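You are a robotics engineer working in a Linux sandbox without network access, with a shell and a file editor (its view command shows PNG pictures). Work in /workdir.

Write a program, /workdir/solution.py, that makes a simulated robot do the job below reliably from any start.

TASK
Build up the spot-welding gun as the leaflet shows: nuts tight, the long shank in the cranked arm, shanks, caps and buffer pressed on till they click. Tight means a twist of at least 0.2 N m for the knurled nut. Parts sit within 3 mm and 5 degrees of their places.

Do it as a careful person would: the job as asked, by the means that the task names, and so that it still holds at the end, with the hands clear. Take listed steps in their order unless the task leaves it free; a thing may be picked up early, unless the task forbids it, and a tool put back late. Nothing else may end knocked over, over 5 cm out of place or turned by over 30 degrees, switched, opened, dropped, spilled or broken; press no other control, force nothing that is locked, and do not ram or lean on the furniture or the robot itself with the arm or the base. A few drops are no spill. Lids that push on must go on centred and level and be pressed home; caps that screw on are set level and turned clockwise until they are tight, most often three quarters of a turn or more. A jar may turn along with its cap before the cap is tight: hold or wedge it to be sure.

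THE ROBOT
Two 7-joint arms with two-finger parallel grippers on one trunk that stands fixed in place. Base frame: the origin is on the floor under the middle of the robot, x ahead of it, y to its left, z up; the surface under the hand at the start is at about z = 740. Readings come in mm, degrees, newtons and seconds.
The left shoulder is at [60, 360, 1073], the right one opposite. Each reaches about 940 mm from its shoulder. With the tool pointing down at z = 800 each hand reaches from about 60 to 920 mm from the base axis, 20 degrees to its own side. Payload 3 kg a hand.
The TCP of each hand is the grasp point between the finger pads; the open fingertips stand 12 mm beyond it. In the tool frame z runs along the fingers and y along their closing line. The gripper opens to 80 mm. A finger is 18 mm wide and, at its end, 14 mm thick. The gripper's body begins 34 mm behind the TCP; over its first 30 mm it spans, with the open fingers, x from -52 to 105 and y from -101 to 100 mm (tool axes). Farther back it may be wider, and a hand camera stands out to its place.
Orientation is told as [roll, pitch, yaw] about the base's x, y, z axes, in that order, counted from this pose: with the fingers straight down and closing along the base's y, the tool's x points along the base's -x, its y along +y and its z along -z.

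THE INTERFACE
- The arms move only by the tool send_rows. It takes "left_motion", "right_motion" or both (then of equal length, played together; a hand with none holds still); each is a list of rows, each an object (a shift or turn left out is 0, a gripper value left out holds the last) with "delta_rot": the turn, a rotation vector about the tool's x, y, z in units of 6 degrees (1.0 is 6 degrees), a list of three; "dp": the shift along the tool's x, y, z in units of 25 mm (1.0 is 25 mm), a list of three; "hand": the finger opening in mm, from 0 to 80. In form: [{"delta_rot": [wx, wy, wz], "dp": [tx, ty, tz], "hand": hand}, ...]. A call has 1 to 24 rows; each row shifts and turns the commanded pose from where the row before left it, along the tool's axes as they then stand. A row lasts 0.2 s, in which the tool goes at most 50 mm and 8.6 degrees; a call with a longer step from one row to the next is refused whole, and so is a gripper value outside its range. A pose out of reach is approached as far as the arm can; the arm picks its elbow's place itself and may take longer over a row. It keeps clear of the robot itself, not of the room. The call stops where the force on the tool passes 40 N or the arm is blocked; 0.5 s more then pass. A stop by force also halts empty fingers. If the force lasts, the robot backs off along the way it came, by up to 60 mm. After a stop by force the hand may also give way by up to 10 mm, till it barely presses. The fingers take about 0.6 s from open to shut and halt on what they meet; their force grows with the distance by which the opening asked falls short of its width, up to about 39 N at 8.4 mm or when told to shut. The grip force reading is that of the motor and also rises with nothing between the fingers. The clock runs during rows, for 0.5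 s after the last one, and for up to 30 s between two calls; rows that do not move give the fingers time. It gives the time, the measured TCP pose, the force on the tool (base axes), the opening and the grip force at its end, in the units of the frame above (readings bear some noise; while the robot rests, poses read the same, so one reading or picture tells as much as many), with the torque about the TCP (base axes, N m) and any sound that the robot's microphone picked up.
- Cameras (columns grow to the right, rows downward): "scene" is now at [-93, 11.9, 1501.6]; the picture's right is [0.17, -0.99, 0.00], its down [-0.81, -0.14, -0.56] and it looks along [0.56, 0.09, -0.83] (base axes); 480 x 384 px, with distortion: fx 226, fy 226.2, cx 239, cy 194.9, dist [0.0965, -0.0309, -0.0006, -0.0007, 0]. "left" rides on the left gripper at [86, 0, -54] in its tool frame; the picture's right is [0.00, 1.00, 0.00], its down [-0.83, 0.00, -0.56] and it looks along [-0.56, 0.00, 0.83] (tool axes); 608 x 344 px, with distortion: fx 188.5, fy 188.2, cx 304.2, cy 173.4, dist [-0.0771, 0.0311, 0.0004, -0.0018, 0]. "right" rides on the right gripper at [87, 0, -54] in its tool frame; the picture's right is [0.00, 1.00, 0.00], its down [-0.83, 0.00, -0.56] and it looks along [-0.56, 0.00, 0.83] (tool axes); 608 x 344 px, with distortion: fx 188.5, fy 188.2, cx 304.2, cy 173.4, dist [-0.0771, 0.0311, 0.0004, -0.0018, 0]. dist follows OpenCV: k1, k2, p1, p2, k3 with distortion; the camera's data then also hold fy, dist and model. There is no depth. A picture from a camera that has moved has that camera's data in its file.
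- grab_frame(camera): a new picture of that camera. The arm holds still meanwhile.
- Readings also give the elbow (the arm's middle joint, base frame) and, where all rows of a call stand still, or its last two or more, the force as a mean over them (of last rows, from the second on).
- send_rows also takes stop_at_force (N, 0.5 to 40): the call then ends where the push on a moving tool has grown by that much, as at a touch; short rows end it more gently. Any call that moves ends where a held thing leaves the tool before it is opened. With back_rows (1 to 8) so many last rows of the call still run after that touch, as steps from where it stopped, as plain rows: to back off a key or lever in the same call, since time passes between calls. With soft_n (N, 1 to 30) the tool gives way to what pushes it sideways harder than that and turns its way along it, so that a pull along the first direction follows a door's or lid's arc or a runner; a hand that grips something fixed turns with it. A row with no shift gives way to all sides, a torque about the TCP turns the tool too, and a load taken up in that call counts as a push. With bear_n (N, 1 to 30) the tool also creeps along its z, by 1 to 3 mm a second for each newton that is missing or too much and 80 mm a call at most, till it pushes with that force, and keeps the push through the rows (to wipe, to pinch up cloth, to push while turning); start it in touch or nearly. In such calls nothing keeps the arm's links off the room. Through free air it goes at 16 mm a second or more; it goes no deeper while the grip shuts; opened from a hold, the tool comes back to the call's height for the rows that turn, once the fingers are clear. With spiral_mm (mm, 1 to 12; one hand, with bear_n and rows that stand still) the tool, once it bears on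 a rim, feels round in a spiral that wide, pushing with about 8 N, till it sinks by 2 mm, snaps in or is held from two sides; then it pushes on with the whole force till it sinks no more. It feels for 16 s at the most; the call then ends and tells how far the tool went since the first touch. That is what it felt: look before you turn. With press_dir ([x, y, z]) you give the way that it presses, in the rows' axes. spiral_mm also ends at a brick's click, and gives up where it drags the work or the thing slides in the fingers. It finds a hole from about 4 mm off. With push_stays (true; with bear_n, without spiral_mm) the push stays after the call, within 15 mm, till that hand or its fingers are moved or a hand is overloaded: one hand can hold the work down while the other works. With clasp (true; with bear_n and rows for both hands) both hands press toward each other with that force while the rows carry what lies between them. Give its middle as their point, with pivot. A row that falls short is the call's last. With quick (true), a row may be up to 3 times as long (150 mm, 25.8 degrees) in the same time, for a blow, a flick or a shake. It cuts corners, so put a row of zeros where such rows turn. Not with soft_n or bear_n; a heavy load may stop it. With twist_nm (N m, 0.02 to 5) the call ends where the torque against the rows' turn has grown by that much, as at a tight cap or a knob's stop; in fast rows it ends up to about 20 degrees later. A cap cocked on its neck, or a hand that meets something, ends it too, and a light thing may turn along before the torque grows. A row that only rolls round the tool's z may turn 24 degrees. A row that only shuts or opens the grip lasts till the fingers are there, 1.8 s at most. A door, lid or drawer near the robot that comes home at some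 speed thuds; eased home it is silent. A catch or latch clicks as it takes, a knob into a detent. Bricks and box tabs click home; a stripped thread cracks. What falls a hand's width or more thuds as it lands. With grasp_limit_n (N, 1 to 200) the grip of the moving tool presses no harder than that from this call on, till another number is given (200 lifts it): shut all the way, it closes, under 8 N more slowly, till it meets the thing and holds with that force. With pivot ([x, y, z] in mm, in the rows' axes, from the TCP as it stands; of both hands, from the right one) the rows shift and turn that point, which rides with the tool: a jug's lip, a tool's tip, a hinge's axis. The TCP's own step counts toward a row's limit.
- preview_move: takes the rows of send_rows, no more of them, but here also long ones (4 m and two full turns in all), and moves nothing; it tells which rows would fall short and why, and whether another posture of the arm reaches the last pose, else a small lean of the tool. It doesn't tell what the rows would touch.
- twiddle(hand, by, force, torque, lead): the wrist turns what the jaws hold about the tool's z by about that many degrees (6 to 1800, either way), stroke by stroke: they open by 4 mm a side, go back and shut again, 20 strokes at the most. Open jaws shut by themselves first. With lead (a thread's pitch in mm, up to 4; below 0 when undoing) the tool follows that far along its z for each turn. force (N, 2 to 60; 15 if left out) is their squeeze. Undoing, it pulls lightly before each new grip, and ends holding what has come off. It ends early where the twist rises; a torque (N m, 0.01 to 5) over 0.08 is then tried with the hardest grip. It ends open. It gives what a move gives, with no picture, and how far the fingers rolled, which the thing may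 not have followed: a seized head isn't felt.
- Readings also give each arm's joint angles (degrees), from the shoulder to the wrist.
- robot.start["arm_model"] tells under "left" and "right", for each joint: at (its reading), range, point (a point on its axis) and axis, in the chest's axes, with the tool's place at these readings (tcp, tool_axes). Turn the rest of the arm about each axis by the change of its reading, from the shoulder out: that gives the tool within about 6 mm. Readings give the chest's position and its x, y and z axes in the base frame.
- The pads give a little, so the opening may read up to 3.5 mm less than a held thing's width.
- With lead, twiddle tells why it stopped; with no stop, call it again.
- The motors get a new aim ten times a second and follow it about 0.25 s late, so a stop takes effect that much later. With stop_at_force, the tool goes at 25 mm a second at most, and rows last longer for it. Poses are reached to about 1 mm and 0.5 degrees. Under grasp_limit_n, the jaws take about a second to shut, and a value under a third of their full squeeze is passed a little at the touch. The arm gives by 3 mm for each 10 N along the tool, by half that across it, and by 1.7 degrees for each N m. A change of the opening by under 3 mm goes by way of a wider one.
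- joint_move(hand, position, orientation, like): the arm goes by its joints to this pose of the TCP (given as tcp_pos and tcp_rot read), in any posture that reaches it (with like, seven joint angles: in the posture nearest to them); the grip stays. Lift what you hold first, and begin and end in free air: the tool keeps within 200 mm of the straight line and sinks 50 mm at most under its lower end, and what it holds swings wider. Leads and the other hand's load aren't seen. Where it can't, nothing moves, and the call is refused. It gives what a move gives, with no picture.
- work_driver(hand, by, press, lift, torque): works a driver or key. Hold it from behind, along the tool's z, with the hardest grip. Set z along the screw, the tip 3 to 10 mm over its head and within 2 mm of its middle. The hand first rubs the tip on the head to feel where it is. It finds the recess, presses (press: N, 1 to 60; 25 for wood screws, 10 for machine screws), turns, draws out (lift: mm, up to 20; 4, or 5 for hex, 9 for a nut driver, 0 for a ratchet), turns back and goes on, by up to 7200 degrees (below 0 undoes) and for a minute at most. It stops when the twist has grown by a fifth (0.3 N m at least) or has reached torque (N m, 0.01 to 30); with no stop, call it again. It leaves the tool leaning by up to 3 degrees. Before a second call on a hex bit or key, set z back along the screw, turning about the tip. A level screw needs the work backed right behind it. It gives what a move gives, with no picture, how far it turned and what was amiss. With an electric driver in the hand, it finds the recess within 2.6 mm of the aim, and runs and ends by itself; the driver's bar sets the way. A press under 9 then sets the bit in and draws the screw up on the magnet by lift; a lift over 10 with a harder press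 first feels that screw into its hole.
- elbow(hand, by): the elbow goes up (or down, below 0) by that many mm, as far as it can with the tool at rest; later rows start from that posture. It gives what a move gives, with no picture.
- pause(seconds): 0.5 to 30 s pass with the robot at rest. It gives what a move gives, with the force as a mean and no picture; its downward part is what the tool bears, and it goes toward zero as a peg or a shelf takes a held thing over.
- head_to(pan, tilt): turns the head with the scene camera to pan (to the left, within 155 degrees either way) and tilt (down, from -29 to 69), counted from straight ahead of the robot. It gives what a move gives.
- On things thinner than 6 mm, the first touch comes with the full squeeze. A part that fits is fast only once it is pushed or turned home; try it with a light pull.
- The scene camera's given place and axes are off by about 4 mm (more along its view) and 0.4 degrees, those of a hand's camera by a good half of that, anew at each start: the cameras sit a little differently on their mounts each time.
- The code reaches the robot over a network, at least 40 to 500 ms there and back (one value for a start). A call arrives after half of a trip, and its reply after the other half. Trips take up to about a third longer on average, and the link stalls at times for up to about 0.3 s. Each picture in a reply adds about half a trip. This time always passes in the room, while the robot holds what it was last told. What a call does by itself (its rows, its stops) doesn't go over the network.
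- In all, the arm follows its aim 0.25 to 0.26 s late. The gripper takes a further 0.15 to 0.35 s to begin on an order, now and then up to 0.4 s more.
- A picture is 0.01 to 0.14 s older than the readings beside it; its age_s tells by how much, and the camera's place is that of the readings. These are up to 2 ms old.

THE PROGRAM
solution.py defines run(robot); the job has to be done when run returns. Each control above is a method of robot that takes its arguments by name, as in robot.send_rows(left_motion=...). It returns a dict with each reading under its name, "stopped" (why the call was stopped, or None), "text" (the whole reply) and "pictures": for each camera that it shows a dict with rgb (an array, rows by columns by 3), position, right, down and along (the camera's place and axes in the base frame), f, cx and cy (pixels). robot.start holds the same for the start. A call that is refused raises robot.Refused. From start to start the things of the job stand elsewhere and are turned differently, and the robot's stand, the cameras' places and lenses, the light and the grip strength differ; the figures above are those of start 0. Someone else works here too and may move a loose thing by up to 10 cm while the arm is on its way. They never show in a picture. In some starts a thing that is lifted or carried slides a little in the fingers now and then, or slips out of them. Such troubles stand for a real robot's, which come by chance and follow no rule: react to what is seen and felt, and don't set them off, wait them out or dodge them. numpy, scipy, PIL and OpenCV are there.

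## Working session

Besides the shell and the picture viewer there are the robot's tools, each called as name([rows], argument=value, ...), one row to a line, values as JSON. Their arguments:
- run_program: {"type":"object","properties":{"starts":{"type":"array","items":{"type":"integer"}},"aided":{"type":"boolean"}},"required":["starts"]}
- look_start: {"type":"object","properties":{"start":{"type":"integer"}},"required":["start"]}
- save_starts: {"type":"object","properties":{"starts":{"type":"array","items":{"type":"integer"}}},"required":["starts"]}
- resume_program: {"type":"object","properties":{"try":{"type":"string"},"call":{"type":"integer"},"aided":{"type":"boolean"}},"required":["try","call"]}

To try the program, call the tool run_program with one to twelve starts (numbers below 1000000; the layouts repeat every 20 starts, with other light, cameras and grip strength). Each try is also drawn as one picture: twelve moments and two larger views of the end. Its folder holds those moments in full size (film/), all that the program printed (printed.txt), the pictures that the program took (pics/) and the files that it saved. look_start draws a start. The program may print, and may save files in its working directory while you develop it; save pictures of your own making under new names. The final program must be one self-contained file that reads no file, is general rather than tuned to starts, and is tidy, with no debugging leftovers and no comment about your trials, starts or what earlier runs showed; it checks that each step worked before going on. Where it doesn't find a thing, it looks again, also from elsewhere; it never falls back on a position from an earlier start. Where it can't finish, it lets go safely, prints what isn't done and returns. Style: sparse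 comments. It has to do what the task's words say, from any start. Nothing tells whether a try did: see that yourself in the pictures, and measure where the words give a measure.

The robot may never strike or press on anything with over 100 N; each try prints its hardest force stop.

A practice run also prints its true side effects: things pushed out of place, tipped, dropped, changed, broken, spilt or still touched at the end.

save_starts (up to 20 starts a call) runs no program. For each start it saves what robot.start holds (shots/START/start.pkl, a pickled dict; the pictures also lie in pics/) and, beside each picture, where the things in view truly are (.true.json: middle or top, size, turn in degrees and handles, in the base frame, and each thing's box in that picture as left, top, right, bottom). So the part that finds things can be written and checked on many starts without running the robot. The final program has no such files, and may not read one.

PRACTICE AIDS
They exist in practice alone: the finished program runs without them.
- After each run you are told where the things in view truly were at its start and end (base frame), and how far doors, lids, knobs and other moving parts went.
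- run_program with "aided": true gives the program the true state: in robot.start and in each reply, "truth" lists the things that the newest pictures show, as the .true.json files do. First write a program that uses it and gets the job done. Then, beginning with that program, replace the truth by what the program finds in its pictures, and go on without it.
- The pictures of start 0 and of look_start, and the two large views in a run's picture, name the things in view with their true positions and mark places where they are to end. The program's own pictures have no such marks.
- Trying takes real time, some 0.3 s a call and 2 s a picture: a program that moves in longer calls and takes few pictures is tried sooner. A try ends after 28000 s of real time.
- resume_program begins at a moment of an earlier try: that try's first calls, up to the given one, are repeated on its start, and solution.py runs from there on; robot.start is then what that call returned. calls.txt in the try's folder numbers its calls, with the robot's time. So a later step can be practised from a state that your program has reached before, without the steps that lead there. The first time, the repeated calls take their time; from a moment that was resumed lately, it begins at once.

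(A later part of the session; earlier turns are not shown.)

```bash
cd /workdir && cat x10.py; cat lg.py
```

```text
LIMIT[0]=1550
INP=[0]
def _pb2(st,p,s):
    global CAP_DROOP
    INP[0]=p.name=='cap'; k=int(abs(st.robot.start['left_tcp_pos'][0])*10+abs(st.robot.start['right_tcp_pos'][1])*10)+2*(s.host!='straight arm')
    CAP_DROOP=(0.9,1.5,2.1,2.7)[k%4]; INP[1:]=[st.bench.seat(s)]
wrap_(None,'pinch',_pb2,lambda *a:INP.__setitem__(0,0))
def _obs(tag):
    def f(o,c,a,*x):
        if INP[0]:
            ax=INP[1][:3,2]; side=np.cross(ax,Z); pic=tag=='lift' or x[0] in (4,200) or a.reply.get('heard')
            s='   . %s %s gap %.1f gf %.1f Fax %.1f Fz %.1f M %.2f roll %.1f z %.1f %s'%(tag,x[-1] if tag=='lift' else x[0],a.gap,a.reply[a.name+'_gripper_force'],(a.force-a.rest)@ax,(a.force-a.rest)[2],a.reply[a.name+'_moment']@side,np.degrees(np.arcsin(a.pose[2,1]*np.sign(a.pose[:3,1]@ax))),a.pose[2,3]-INP[1][2,3],a.reply.get('heard') or '')
            if pic: s+=' p%d'%a.look().number
            log(s)
    return f
wrap_(None,'lift_tip',None,_obs('lift')); wrap_(Arm,'squeeze',None,_obs('sq'))
def _run(robot):
    station=Station(robot); station.survey()
    try:
        for k in (0,1,2,16,18,4,6,7,8,9,13,17,19): build(station,STEPS[k])
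        log('STEP 21 end'); swing_crank(station); check_pin(station)
    except Unfinished as e: print(e); log(' !unfinished',e)
"python lg.py RUNPREFIX [a] : trouble lines only;  python lg.py RUN STEP [v] : one step in full"
import sys,glob,re
fs=sorted(glob.glob(f'/workdir/runs/{sys.argv[1]}*/log.txt'))
for f in fs:
    L=open(f).read().split('\n'); step=None; shown=None; a=sys.argv[2:]
    if a and a[0][0].isdigit():
        ks=[int(x) for x in a[0].split(',')]
        for l in L:
            if l.startswith('STEP'): step=int(l.split()[1])
            if step in ks and (not l.startswith('    ') or a[1:]==['v'] and l[4]=='[' or a[1:]==['i'] and l[4]=='.'):
                l=re.sub(r"the force on the tool changed by as much as was asked[^\"]*","touch",l).replace("; the commanded pose is now the measured one","")
                print(re.sub(r"'stopped': .stopped in ","",l)[:330])
        continue
    print('==',f.split('/')[-2])
    tb=False
    for l in L:
        if l.startswith('STEP'): step=l
        tb=(tb or l.startswith('Traceback')) and not l.startswith('END')
        if tb: continue
        if l.startswith((' !','SURVEY','END')) or (l.startswith(' choose') and ' fit ' not in l) or (a and not l.startswith(('    ','STEP'))):
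            if step!=shown and not l.startswith('END'): print(step); shown=step
            print(l[:230])
    if any(l.startswith('Traceback') for l in L): print('\n'.join([l for l in L if l.strip()][-8:-1]))
    if not any(l.startswith('END') for l in L): print('... at',step)
```

```bash
cd /workdir && python lg.py 017 18,19 | cut -c1-210 | grep -v "hold\|choose\|approach\|take gap\|register" | head -150
```

```text
STEP 18 cap t1905.7 pic124
  elbow sag 68
  push calls 13 at [-0.6 -0.3 2.7] drop 0 misses  [] pitch 0
  pinch 3:60.1* 200:73.6 ['snap', 'pop']
  elbow sag 92
 !reseat short shank 4:15.8 200:15.2 ['snap', 'pop', 'snap']
  fast ['snap', 'pop', 'snap']
STEP 19 cap t2009.0 pic128
  push calls 21 at [2.1 0.4 -3.7] drop 0 misses  ['pop'] pitch 8
 !pinch failed 3:63.0 200:79.7 ['pop']
 !search cap [482.0 264.1 775.0]
 !review 3 last p136 forgot [] found ['cap [472.3 265.8 751.2] t180'] missing []
 !not fast ['pop']
  elbow sag 101
 !set_down
 !search cap [301.6 1.6 749.5]
  elbow sag 74
 !review 3 last p141 forgot [] found ['cap [298.8 4.6 748.0] t89'] missing []
 !push calls 11 at [0.7 -0.9 4.3] drop 0 misses [-0.1 1.3] ['pop', 'snap'] pitch 0
 !pinch failed 3:60.6 200:80.0 ['pop', 'snap']
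 !search cap [485.5 265.4 775.0]
 !review 3 last p148 forgot [] found ['cap [489.0 248.2 749.0] t77'] missing []
 !not fast ['pop', 'snap']
 !search cap [489.0 248.2 749.0]
 !review 3 last p151 forgot [] found ['cap [489.2 247.3 747.5] t90'] missing []
  slid [-13.2 5.4 -0.0] of [-13.9 5.6 0.0]
 !search cap [476.0 252.7 747.5]
 !review 3 last p155 forgot [] found ['cap [476.9 257.5 748.0] t89'] missing []
  elbow sag 119
 !search cap [475.8 255.0 748.0]
 !review 3 last p159 forgot [] found ['cap [476.7 257.5 747.9] t89'] missing []
 !search cap [476.2 255.3 747.9]
 !review 3 last p163 forgot [] found ['cap [476.8 257.5 748.1] t89'] missing []
  slid [4.9 15.4 0.0] of [5.5 16.6 0.0]
 !search cap [481.9 273.0 748.1]
 !review 3 last p167 forgot [] found ['cap [480.8 267.7 748.7] t94'] missing []
  slid [16.2 0.5 -0.0] of [17.5 0.4 0.0]
 !search cap [496.8 268.3 748.7]
 !review 3 last p171 forgot [] found ['cap [493.7 268.0 747.9] t89'] missing []
 !search cap [493.7 268.0 747.9]
 !review 3 last p174 forgot [] found ['cap [493.6 267.6 748.4] t92'] missing []
END calls 1577 pics 174 sim 2522.5 real 4195 cpu 291 MB 265

STEP 18 cap t4250.3 pic209
  push calls 19 at [-0.0 0.8 3.3] drop 0 misses  [] pitch 0
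  pinch 3:60.6* 200:73.2 ['snap']
  fast ['snap']
STEP 19 cap t4322.5 pic213
  push calls 22 at [0.2 0.9 -1.9] drop 0 misses  [] pitch 0
  pinch 3:74.7 6:74.3 9:74.1 12:72.9* 200:80.0 ['snap']
  fast ['snap']
STEP 18 cap t1862.4 pic106
 !push calls 18 at [0.7 -0.3 4.8] drop 0 misses [0.4 0.6] ['pop', 'snap'] pitch 0
  pinch 3:60.8* 200:72.7 ['pop', 'snap', 'snap', 'pop']
 !reseat short shank 4:15.7 200:14.7 ['pop', 'snap', 'snap', 'pop', 'snap']
  fast ['pop', 'snap', 'snap', 'pop', 'snap']
STEP 19 cap t1976.8 pic110
  push calls 17 at [0.2 0.6 -2.4] drop 0 misses  [] pitch 0
  pinch 3:73.1* 200:80.0 ['snap', 'pop']
 !reseat long shank 4:15.4 200:14.4 ['snap', 'pop']
  pinch 3:73.5 6:73.5 9:73.5 12:73.6 15:73.3 18:73.3 200:79.9 ['snap', 'pop']
 !reseat long shank 4:15.5 200:14.8* ['snap', 'pop', 'pop', 'snap']
  pinch 3:74.4 6:73.5* 200:79.9 ['snap', 'pop', 'pop', 'snap', 'snap', 'pop']
 !reseat short shank 4:15.7 200:14.7 ['snap', 'pop', 'pop', 'snap', 'snap', 'pop', 'pop', 'snap']
  pinch 3:73.2 6:73.2 9:73.2 12:73.1 15:73.1 18:72.6 200:80.1 ['snap', 'pop', 'pop', 'snap', 'snap', 'pop', 'pop', 'snap']
 !reseat long shank 4:15.6 200:14.5 ['snap', 'pop', 'pop', 'snap', 'snap', 'pop', 'pop', 'snap', 'snap']
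  pinch 3:73.4 200:80.1 ['snap', 'pop', 'pop', 'snap', 'snap', 'pop', 'pop', 'snap', 'snap']
  fast ['snap', 'pop', 'pop', 'snap', 'snap', 'pop', 'pop', 'snap', 'snap']
STEP 18 cap t1857.5 pic111
  push calls 14 at [-0.1 -0.3 2.2] drop 0 misses  [] pitch 0
  pinch 3:60.2* 200:73.1 ['snap', 'pop']
 !reseat short shank 4:15.5 200:14.7 ['snap', 'pop', 'snap']
  fast ['snap', 'pop', 'snap']
STEP 19 cap t1961.1 pic115
  push calls 18 at [-0.3 1.1 -4.3] drop 0 misses  ['pop', 'snap'] pitch 0
  pinch 3:73.6* 200:80.2 ['pop', 'snap', 'snap', 'pop']
  elbow sag 79
 !reseat long shank 4:15.6 200:14.5 ['pop', 'snap', 'snap', 'pop']
  pinch 3:73.9 6:73.7 9:73.3 12:73.5 15:73.4 18:73.3 200:80.0 ['pop', 'snap', 'snap', 'pop']
 !reseat long shank 4:15.2 200:15.2 ['pop', 'snap', 'snap', 'pop']
  pinch 3:73.8 6:73.3 9:73.2 12:73.3 15:73.2 18:73.3 200:79.9 ['pop', 'snap', 'snap', 'pop']
 !reseat short shank 4:15.5 200:15.2 ['pop', 'snap', 'snap', 'pop', 'pop', 'snap']
  pinch 3:73.6 6:73.5 9:73.3 12:73.2 15:73.0 18:73.0 200:80.1 ['pop', 'snap', 'snap', 'pop', 'pop', 'snap']
 !reseat long shank 4:15.9 200:15.0 ['pop', 'snap', 'snap', 'pop', 'pop', 'snap']
  pinch 3:73.6 6:73.5 9:73.4 12:73.3 15:73.3 18:73.2 200:80.1 ['pop', 'snap', 'snap', 'pop', 'pop', 'snap']
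 !search cap [531.9 263.0 775.0]
 !review 3 last p126 forgot [] found ['cap [595.9 263.3 791.1] t82'] missing []
 !not fast ['pop', 'snap', 'snap', 'pop', 'pop', 'snap']
  slid [2.3 1.6 0.0] of [10.8 10.4 0.0]
 !search cap [598.2 264.9 775.0]
 !review 3 last p130 forgot [] found [] missing ['cap']
 !review 8 last p135 forgot [] found [] missing ['cap']
  elbow sag 92
  elbow sag 99
 !review 26 last p153 forgot [] found ['cap [596.5 261.9 788.2] t89'] missing []
 !search cap [596.7 262.1 775.0]
 !review 3 last p157 forgot [] found ['cap [596.5 263.0 789.7] t83'] missing []
 !take failed
  slid [0.8 2.8 0.0] of [1.8 14.9 0.0]
 !search cap [597.7 265.6 775.0]
 !review 3 last p161 forgot [] found [] missing ['cap']
  elbow sag 82
 !review 8 last p166 forgot [] found ['cap [536.1 265.7 775.8] t89'] missing []
 !search cap [536.1 265.7 775.0]
 !review 3 last p169 forgot [] found ['cap [595.8 263.1 791.9] t89'] missing []
 !search cap [595.8 263.1 775.0]
  elbow sag 84
 !review 3 last p173 forgot [] found [] missing ['cap']
 !review 8 last p178 forgot [] found ['cap [538.4 265.3 775.9] t89 <T[-55.4 -0.3 9.1] t90>'] missing []
 !take failed
 !search cap [538.4 265.3 775.0]
 !review 3 last p181 forgot [] found [] missing ['cap']
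 !review 8 last p186 forgot [] found [] missing ['cap']
  elbow sag 89
  elbow sag 91
  elbow sag 79
 !review 26 last p204 forgot [] found [] missing ['cap']
  elbow sag 120
  elbow sag 74
  elbow sag 79
  elbow sag 74
  elbow sag 77
  elbow sag 79
  elbow sag 73
  elbow sag 76
 !review 44 last p222 forgot [] found [] missing ['cap']
 !search cap [520.7 -239.1 740.2]
 !review 3 last p225 forgot [] found [] missing ['cap']
 !review 8 last p230 forgot [] found [] missing ['cap']
  elbow sag 66
  elbow sag 113
  elbow sag 85
  elbow sag 72
 !review 26 last p248 forgot [] found [] missing ['cap']
  elbow sag 108
  elbow sag 76
  elbow sag 74
  elbow sag 79
  elbow sag 102
  elbow sag 70
 !review 44 last p266 forgot [] found ['cap [594.9 265.5 776.5] t101'] missing []
END calls 1751 pics 266 sim 3172.7 real 5291 cpu 369 MB 322

STEP 18 cap t1849.2 pic117
  push calls 14 at [-0.1 0.2 3.5] drop 0 misses  [] pitch 10
  pinch 3:61.4 6:61.3 9:61.2 12:59.7* 200:73.0 ['snap', 'pop']
 !reseat short shank 4:15.7 200:15.2 ['snap', 'pop', 'snap']
  fast ['snap', 'pop', 'snap']
STEP 19 cap t1959.0 pic121
 !travel failed left [711.1 414.9 805.9] [692.9 -83.2 878.1] stopped in row 5 (left hand): the force on the tool passed its limit at 40 N (the readings are from after the stop)
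```

```bash
cd /workdir && grep -l "reseat long" runs/017*/log.txt; for f in $(grep -l "reseat long" runs/017*/log.txt); do echo == $f; grep -B26 "reseat long" $f | sed -E 's/ r\[[^]]*\]//; s/ q\[[^]]*\]//; s/ M\[[^]]*\]//' | cut -c1-150 | grep -v "^--" | awk '/grasp_limit_n.: 4/{p=1} p{print} /reseat long/{p=0}'; done | head -170
```

```text
runs/017_start44/log.txt
runs/017_start46/log.txt
runs/017_start51/log.txt
== runs/017_start44/log.txt
    [1183] l 5 {'grasp_limit_n': 4} t2070.8 [500.8 264.3 791.9] F[0.6 1.7 -0.9] gap 15.4 gf 3.5 
    [1184] l 3  t2072.2 [500.8 264.2 791.9] F[0.2 1.1 0.8] gap 15.4 gf 2.8 
    [1185] l 5 {'grasp_limit_n': 200} t2073.9 [500.8 264.3 791.9] F[-0.6 0.8 0.3] gap 14.4 gf 38.6 
    [1186] l 3  t2075.3 [499.7 264.0 791.8] F[0.4 0.6 0.1] gap 14.4 gf 38.9 
    [1187] l 3  t2076.6 [499.4 264.1 791.5] F[0.9 2.2 1.8] gap 14.4 gf 38.5 
    [1188] l 3  t2078.0 [497.4 263.7 791.6] F[-0.4 3.4 1.3] gap 14.4 gf 38.2 
    [1189] l 3  t2079.4 [495.8 263.8 791.4] F[-1.1 1.7 -0.9] gap 14.4 gf 38.9 
    [1190] l 3  t2080.7 [496.0 263.8 791.5] F[-0.1 1.9 -0.1] gap 14.4 gf 38.5 
    [1191] l 3  t2082.1 [498.1 263.8 791.7] F[-0.9 2.3 0.1] gap 14.4 gf 38.9 
    [1192] l 3  t2083.4 [499.2 263.8 791.8] F[-1.4 4.6 0.7] gap 14.4 gf 38.6 
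    [1193] l 3  t2084.8 [500.1 263.8 791.8] F[-1.4 3.9 0.1] gap 14.4 gf 38.8 
    [1194] l 3  t2086.1 [500.8 263.7 791.9] F[-2.4 2.6 0.7] gap 14.4 gf 38.9 
    [1195] l 3  t2087.5 [501.5 263.9 792.0] F[-2.4 2.9 0.4] gap 14.4 gf 39.2 
    [1196] l 3  t2088.8 [502.0 263.9 792.0] F[-1.4 3.0 0.1] gap 14.4 gf 38.7 
    [1197] l 3  t2090.2 [502.4 264.0 791.9] F[-2.5 0.8 -0.4] gap 14.4 gf 38.5 
    [1198] l 3  t2091.6 [504.0 263.8 792.0] F[-5.3 0.0 1.2] gap 14.4 gf 39.0 
    [1199] l 3  t2093.0 [504.5 263.7 792.1] F[-3.5 2.2 0.0] gap 14.4 gf 39.0 
    [1200] l 3  t2094.4 [505.0 263.6 792.1] F[-3.7 2.6 -0.1] gap 14.4 gf 38.5 
    [1201] l 3  t2095.7 [505.7 263.5 792.1] F[-3.8 3.4 0.8] gap 14.4 gf 38.8 
    [1202] l 3  t2097.1 [506.5 263.5 792.1] F[-4.6 2.5 3.7] gap 14.4 gf 38.9 
    [1203] l 3  t2098.4 [507.0 263.3 792.1] F[-7.6 2.5 4.3] gap 14.4 gf 38.6 
    [1204] l 3  t2099.8 [507.0 263.4 792.1] F[0.1 0.7 0.0] gap 14.4 gf 38.8 
    [1205] l 2  t2101.2 [507.0 263.4 792.2] F[0.6 -0.4 0.1] gap 28.5 gf 0.1 
    [1206] l 3  t2102.5 [506.4 262.9 822.6] F[-0.8 -0.5 -0.5] gap 28.5 gf 0.1 
 !reseat long shank 4:15.4 200:14.4 ['snap', 'pop']
    [1233] l 5 {'grasp_limit_n': 4} t2153.4 [501.0 264.0 792.7] F[0.6 1.6 -0.3] gap 15.5 gf 4.8 
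    [1234] l 3  t2154.8 [500.8 264.7 792.8] F[1.1 -2.2 0.6] gap 15.5 gf 4.6 
    [1235] l 3  t2156.1 [500.8 264.7 792.8] F[-1.2 0.3 0.4] gap 15.5 gf 4.6 
    [1236] l 3  t2157.5 [500.8 264.7 792.8] F[-0.4 -0.6 -0.3] gap 15.5 gf 5.0 
    [1237] l 5 {'grasp_limit_n': 200} t2159.3 [500.8 264.6 792.7] F[-0.9 -0.3 -0.4] gap 14.8 gf 41.1 {'heard': 'pop'}
    [1238] l 3  t2160.7 [499.8 264.4 792.6] F[0.2 -0.5 -0.6] gap 14.8 gf 41.1 
    [1239] l 3  t2162.0 [498.5 264.1 792.3] F[0.6 0.8 0.3] gap 14.8 gf 40.8 
    [1240] l 3  t2163.4 [497.3 263.9 792.2] F[-0.7 1.4 2.1] gap 14.8 gf 41.0 
    [1241] l 3  t2164.8 [496.1 263.8 792.2] F[-0.5 0.7 -0.5] gap 14.8 gf 40.6 
    [1242] l 3  t2166.1 [497.2 263.5 792.6] F[0.0 2.5 0.5] gap 14.8 gf 40.4 
    [1243] l 3  t2167.5 [498.3 263.7 792.4] F[-0.8 0.7 2.2] gap 14.8 gf 41.7 
    [1244] l 3  t2168.9 [499.4 263.9 792.4] F[-0.4 -0.9 0.6] gap 14.8 gf 40.2 
    [1245] l 3  t2170.2 [501.5 264.0 792.4] F[-1.5 2.9 3.4] gap 14.8 gf 41.1 
    [1246] l 3  t2171.6 [501.7 264.1 792.4] F[-0.5 2.1 3.1] gap 14.8 gf 40.9 
    [1247] l 3  t2173.0 [503.0 264.0 792.6] F[-2.4 3.0 3.4] gap 14.8 gf 40.9 
    [1248] l 3  t2174.3 [503.3 264.2 792.6] F[-2.3 0.1 1.0] gap 14.8 gf 40.4 
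    [1249] l 3  t2175.7 [503.5 264.2 792.6] F[-2.6 0.9 0.2] gap 14.8 gf 41.0 
    [1250] l 3  t2177.1 [504.1 264.3 792.4] F[-3.8 -1.1 3.3] gap 14.8 gf 41.5 
    [1251] l 3  t2178.4 [505.0 264.4 793.1] F[-1.8 1.8 1.9] gap 14.8 gf 41.0 {'heard': 'snap'}
    [1252] l 3  t2179.8 [504.9 264.4 793.1] F[-1.3 0.7 3.1] gap 14.8 gf 40.9 
    [1253] l 3  t2181.2 [504.8 264.4 793.1] F[-1.5 0.6 2.8] gap 14.8 gf 41.0 
    [1254] l 3  t2182.5 [504.7 264.3 793.1] F[-0.6 0.8 0.9] gap 14.8 gf 40.5 
    [1255] l 2  t2183.9 [504.7 264.3 793.1] F[0.5 0.6 0.1] gap 28.4 gf 0.0 
    [1256] l 3  t2185.2 [506.1 263.7 823.6] F[0.6 0.7 0.4] gap 28.4 gf 0.1 
 !reseat long shank 4:15.5 200:14.8* ['snap', 'pop', 'pop', 'snap']
    [1314] l 5 {'grasp_limit_n': 4} t2293.5 [500.1 264.2 792.3] F[-0.3 0.9 0.1] gap 15.6 gf 2.8 
    [1315] l 5 {'grasp_limit_n': 200} t2295.3 [500.2 264.0 792.4] F[-0.8 3.1 0.1] gap 14.5 gf 39.8 
    [1316] l 3  t2296.6 [499.2 264.0 792.3] F[1.0 1.6 -0.2] gap 14.5 gf 39.1 
    [1317] l 3  t2298.0 [498.3 264.1 791.9] F[1.3 0.8 2.6] gap 14.5 gf 39.4 
    [1318] l 3  t2299.3 [497.7 264.2 792.1] F[0.6 1.3 2.7] gap 14.5 gf 39.4 
    [1319] l 3  t2300.7 [496.3 264.3 791.9] F[0.6 1.6 3.1] gap 14.5 gf 39.7 
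    [1320] l 3  t2302.1 [494.9 264.2 792.0] F[-1.0 1.5 1.3] gap 14.5 gf 39.6 
    [1321] l 3  t2303.4 [496.3 263.9 792.4] F[-0.4 2.0 1.2] gap 14.5 gf 39.6 
    [1322] l 3  t2304.8 [497.3 264.0 792.2] F[-0.6 3.3 0.6] gap 14.5 gf 39.5 
    [1323] l 3  t2306.1 [498.4 263.9 792.1] F[-0.1 1.1 -0.1] gap 14.5 gf 39.3 
    [1324] l 3  t2307.5 [500.0 263.9 792.6] F[-0.6 1.9 0.2] gap 14.5 gf 39.6 
    [1325] l 3  t2308.9 [501.3 263.9 792.2] F[-1.0 3.4 2.6] gap 14.5 gf 39.4 
    [1326] l 3  t2310.2 [502.0 264.0 792.2] F[-1.4 3.7 2.4] gap 14.5 gf 39.4 
    [1327] l 3  t2311.6 [503.6 264.5 792.7] F[-3.4 4.4 4.1] gap 14.5 gf 39.7 {'heard': 'snap'}
    [1328] l 3  t2312.9 [503.5 264.4 792.7] F[0.0 0.1 0.1] gap 14.5 gf 39.6 
    [1329] l 2  t2314.3 [503.5 264.5 792.8] F[-0.4 -0.4 -0.5] gap 27.8 gf 0.1 
    [1330] l 3  t2315.7 [504.2 265.1 822.3] F[-0.5 -0.7 0.5] gap 27.8 gf 0.0 
 !reseat long shank 4:15.6 200:14.5 ['snap', 'pop', 'pop', 'snap', 'snap', 'pop', 'pop', 'snap', 'snap']
== runs/017_start46/log.txt
    [1198] l 5 {'grasp_limit_n': 4} t2051.2 [550.5 265.7 793.0] F[0.3 -1.9 0.0] gap 15.6 gf 5.8 
    [1199] l 3  t2052.6 [550.5 265.7 793.0] F[0.5 -2.0 -0.8] gap 15.6 gf 5.1 
    [1200] l 3  t2053.9 [550.5 265.6 793.0] F[-0.3 -1.1 -0.4] gap 15.5 gf 5.5 
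    [1201] l 3  t2055.2 [550.4 265.6 793.0] F[-0.1 -0.3 -1.1] gap 15.5 gf 5.7 
    [1202] l 5 {'grasp_limit_n': 200} t2057.0 [550.4 265.5 793.0] F[-0.4 -0.9 -0.5] gap 14.5 gf 31.1 
    [1203] l 3  t2058.3 [549.6 265.1 792.9] F[-0.6 0.5 0.2] gap 14.5 gf 30.7 
    [1204] l 3  t2059.6 [548.2 264.9 792.7] F[-0.6 0.3 0.4] gap 14.5 gf 30.3 
    [1205] l 3  t2060.9 [547.3 264.8 792.6] F[0.4 1.0 -0.6] gap 14.5 gf 31.1 
    [1206] l 3  t2062.3 [546.3 264.7 792.6] F[-0.3 0.6 0.1] gap 14.5 gf 31.1 
    [1207] l 3  t2063.6 [545.1 264.7 792.6] F[0.6 -0.7 0.9] gap 14.5 gf 31.0 
    [1208] l 3  t2064.9 [546.9 265.2 792.5] F[-0.2 0.1 0.1] gap 14.5 gf 31.0 
    [1209] l 3  t2066.3 [548.0 264.8 792.5] F[-0.6 0.8 -0.5] gap 14.5 gf 30.7 
    [1210] l 3  t2067.6 [548.8 265.1 792.6] F[-0.3 0.1 0.8] gap 14.5 gf 31.0 
    [1211] l 3  t2068.9 [550.1 264.9 792.8] F[0.0 0.6 0.4] gap 14.5 gf 30.7 
    [1212] l 3  t2070.3 [551.3 264.9 792.9] F[-2.0 0.7 0.3] gap 14.5 gf 31.1 
    [1213] l 3  t2071.6 [551.8 264.9 793.0] F[-3.1 -0.4 0.8] gap 14.5 gf 30.5 
    [1214] l 3  t2073.1 [552.2 264.6 793.0] F[-2.9 0.0 0.6] gap 14.5 gf 30.7 
    [1215] l 3  t2074.4 [553.5 264.8 793.1] F[-4.4 -1.0 1.6] gap 14.5 gf 31.0 
    [1216] l 3  t2075.7 [554.0 264.6 793.2] F[-3.5 -0.6 2.2] gap 14.5 gf 31.0 
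    [1217] l 3  t2077.0 [554.3 264.6 793.2] F[-3.1 -0.9 2.2] gap 14.5 gf 31.0 
    [1218] l 3  t2078.3 [554.5 264.4 793.1] F[-4.0 -0.9 1.6] gap 14.5 gf 30.2 
    [1219] l 3  t2079.7 [555.0 264.3 793.1] F[-4.9 0.4 1.9] gap 14.5 gf 30.8 
    [1220] l 3  t2081.0 [556.0 264.3 793.2] F[-6.8 -0.8 2.9] gap 14.5 gf 31.0 
    [1221] l 3  t2082.3 [556.1 264.2 793.2] F[-0.1 -1.0 0.3] gap 14.5 gf 31.2 
    [1222] l 2  t2083.8 [556.1 264.2 793.2] F[-0.5 0.4 -0.3] gap 28.6 gf 0.2 
    [1223] l 3  t2085.2 [556.1 265.4 823.5] F[0.8 -0.4 -0.5] gap 28.6 gf 0.1 
 !reseat long shank 4:15.6 200:14.5 ['pop', 'snap', 'snap', 'pop']
== runs/017_start51/log.txt
    [1264] l 5 {'grasp_limit_n': 4} t2366.6 [502.3 314.8 792.7] F[0.2 -0.3 -0.5] gap 15.6 gf 5.0 
    [1265] l 3  t2368.0 [502.3 314.8 792.7] F[0.3 -0.5 0.5] gap 15.6 gf 5.2 
    [1266] l 5 {'grasp_limit_n': 200} t2369.9 [502.3 314.8 792.7] F[0.2 0.0 -0.8] gap 14.5 gf 40.9 {'heard': 'pop'}
    [1267] l 3  t2371.3 [501.4 314.5 792.5] F[0.7 0.0 1.6] gap 14.4 gf 40.9 
    [1268] l 3  t2372.8 [499.5 314.3 792.3] F[-1.7 0.0 0.2] gap 14.4 gf 40.9 
    [1269] l 3  t2374.2 [498.6 314.0 792.5] F[-0.4 0.1 -0.7] gap 14.4 gf 40.9 
    [1270] l 3  t2375.6 [497.4 314.2 792.7] F[-0.7 1.5 -0.3] gap 14.4 gf 41.1 
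    [1271] l 3  t2377.1 [498.9 314.2 792.5] F[0.0 -0.2 0.1] gap 14.4 gf 41.5 
    [1272] l 3  t2378.5 [500.2 314.1 792.4] F[-0.2 0.5 3.0] gap 14.4 gf 41.2 
    [1273] l 3  t2379.9 [501.2 314.4 792.6] F[-0.7 -0.3 -1.2] gap 14.4 gf 41.3 
    [1274] l 3  t2381.3 [502.2 314.5 792.6] F[0.6 -0.1 0.3] gap 14.4 gf 40.3 
    [1275] l 3  t2382.8 [504.0 314.1 792.5] F[-1.6 2.4 2.3] gap 14.4 gf 41.0 
    [1276] l 3  t2384.2 [504.5 314.0 792.6] F[-2.0 1.9 1.2] gap 14.4 gf 40.9 
    [1277] l 3  t2385.7 [504.7 314.2 792.5] F[-2.8 1.3 1.7] gap 14.4 gf 40.6 
    [1278] l 3  t2387.1 [505.9 314.7 793.2] F[-2.8 3.4 4.3] gap 14.5 gf 41.1 {'heard': 'snap'}
    [1279] l 3  t2388.5 [505.9 314.7 793.2] F[-3.1 0.9 0.2] gap 14.5 gf 41.1 
    [1280] l 3  t2389.9 [505.8 314.7 793.2] F[-1.0 1.0 3.1] gap 14.5 gf 41.4 
    [1281] l 3  t2391.4 [505.7 314.7 793.2] F[-0.3 1.4 0.0] gap 14.5 gf 41.1 
    [1282] l 2  t2393.0 [505.7 314.7 793.2] F[0.0 1.0 -1.0] gap 28.5 gf 0.1 
    [1283] l 3  t2394.5 [505.5 315.1 823.0] F[0.2 0.0 0.0] gap 28.5 gf 0.1 
 !reseat long shank 4:15.6 200:14.5* ['snap', 'pop', 'pop', 'snap']
```

```bash
cd /workdir && cat runs/01[5-8]*/log.txt | grep -o "'heard': '[^']*'" | sort | uniq -c | sort -rn; grep -n "heard" runs/017_start44/log.txt | sed -E 's/ r\[[^]]*\]//; s/ q\[[^]]*\]//; s/ M\[[^]]*\]//' | cut -c1-170 | tail -12;  grep -n "heard" runs/017_start51/log.txt | sed -E 's/ r\[[^]]*\]//; s/ q\[[^]]*\]//; s/ M\[[^]]*\]//' | cut -c1-170 | tail -12; ls runs/017_start44 | grep -v pkl
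```

```text
    134 'heard': 'snap'
     28 'heard': 'snap pop'
     28 'heard': 'pop'
      6 'heard': 'thud'
      1 'heard': 'thud thud thud'
1539:    [1047] l 3  t1834.3 [501.3 264.6 793.6] F[-2.5 -2.1 -0.8] gap 14.7 gf 40.8 {'heard': 'snap'}
1603:    [1087] l 4  t1906.0 [435.8 264.3 795.1] F[0.7 -0.1 -0.8] gap 14.6 gf 40.6 {'heard': 'pop'}
1609:    [1090] l 3  t1910.1 [433.1 264.4 793.4] F[4.2 0.8 -2.2] gap 14.6 gf 40.6 {'heard': 'snap'}
1628:    [1103] l 5 {'grasp_limit_n': 3} t1935.3 [413.6 263.4 791.2] F[-0.4 1.2 3.9] gap 60.8 gf 4.2 {'heard': 'snap pop'}
1652:    [1126] l 3  t1972.7 [420.0 265.3 793.6] F[0.3 1.7 2.3] gap 14.7 gf 40.5 {'heard': 'snap'}
1726:    [1173] l 5 {'grasp_limit_n': 3} t2052.0 [508.3 262.3 790.6] F[2.6 0.7 1.7] gap 73.1 gf 6.3 {'heard': 'snap pop'}
1794:    [1237] l 5 {'grasp_limit_n': 200} t2159.3 [500.8 264.6 792.7] F[-0.9 -0.3 -0.4] gap 14.8 gf 41.1 {'heard': 'pop'}
1808:    [1251] l 3  t2178.4 [505.0 264.4 793.1] F[-1.8 1.8 1.9] gap 14.8 gf 41.0 {'heard': 'snap'}
1825:    [1266] l 5 {'grasp_limit_n': 6} t2206.7 [509.7 264.3 789.6] F[0.1 0.6 0.0] gap 73.5 gf 4.7 {'heard': 'snap pop'}
1842:    [1282] l 3  t2235.1 [421.6 265.2 792.1] F[0.1 -0.2 1.6] gap 14.7 gf 41.1 {'heard': 'pop'}
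1846:    [1286] l 3  t2240.6 [420.0 264.9 792.1] F[5.9 -2.9 1.8] gap 14.7 gf 41.0 {'heard': 'snap'}
1890:    [1327] l 3  t2311.6 [503.6 264.5 792.7] F[-3.4 4.4 4.1] gap 14.5 gf 39.7 {'heard': 'snap'}
392:    [275] r 3  t561.5 [562.7 184.0 790.0] F[3.7 2.1 1.2] gap 17.0 gf 40.3 {'heard': 'snap'}
1552:    [1038] l 3  t1965.0 [421.5 315.1 794.6] F[2.1 -2.1 -0.1] gap 14.3 gf 40.9 {'heard': 'snap'}
1627:    [1082] l 5 {'grasp_limit_n': 3} t2043.0 [519.7 312.0 789.8] F[-2.6 0.5 -1.1] gap 59.3 gf 3.4 {'heard': 'snap'}
1693:    [1124] l 5 {'grasp_limit_n': 6} t2120.8 [414.7 312.4 790.7] F[-2.8 -0.5 -0.9] gap 60.4 gf 5.7 {'heard': 'snap pop'}
1771:    [1198] l 3  t2250.3 [421.2 315.1 793.4] F[1.1 -2.8 3.0] gap 14.8 gf 41.0 {'heard': 'snap'}
1854:    [1250] l 5 {'grasp_limit_n': 9} t2341.9 [512.5 313.4 790.4] F[0.7 0.3 -0.3] gap 73.2 gf 6.8 {'heard': 'snap pop'}
1871:    [1266] l 5 {'grasp_limit_n': 200} t2369.9 [502.3 314.8 792.7] F[0.2 0.0 -0.8] gap 14.5 gf 40.9 {'heard': 'pop'}
1883:    [1278] l 3  t2387.1 [505.9 314.7 793.2] F[-2.8 3.4 4.3] gap 14.5 gf 41.1 {'heard': 'snap'}
calls.txt
film
film.png
log.txt
pics
printed.txt
solution.py
```

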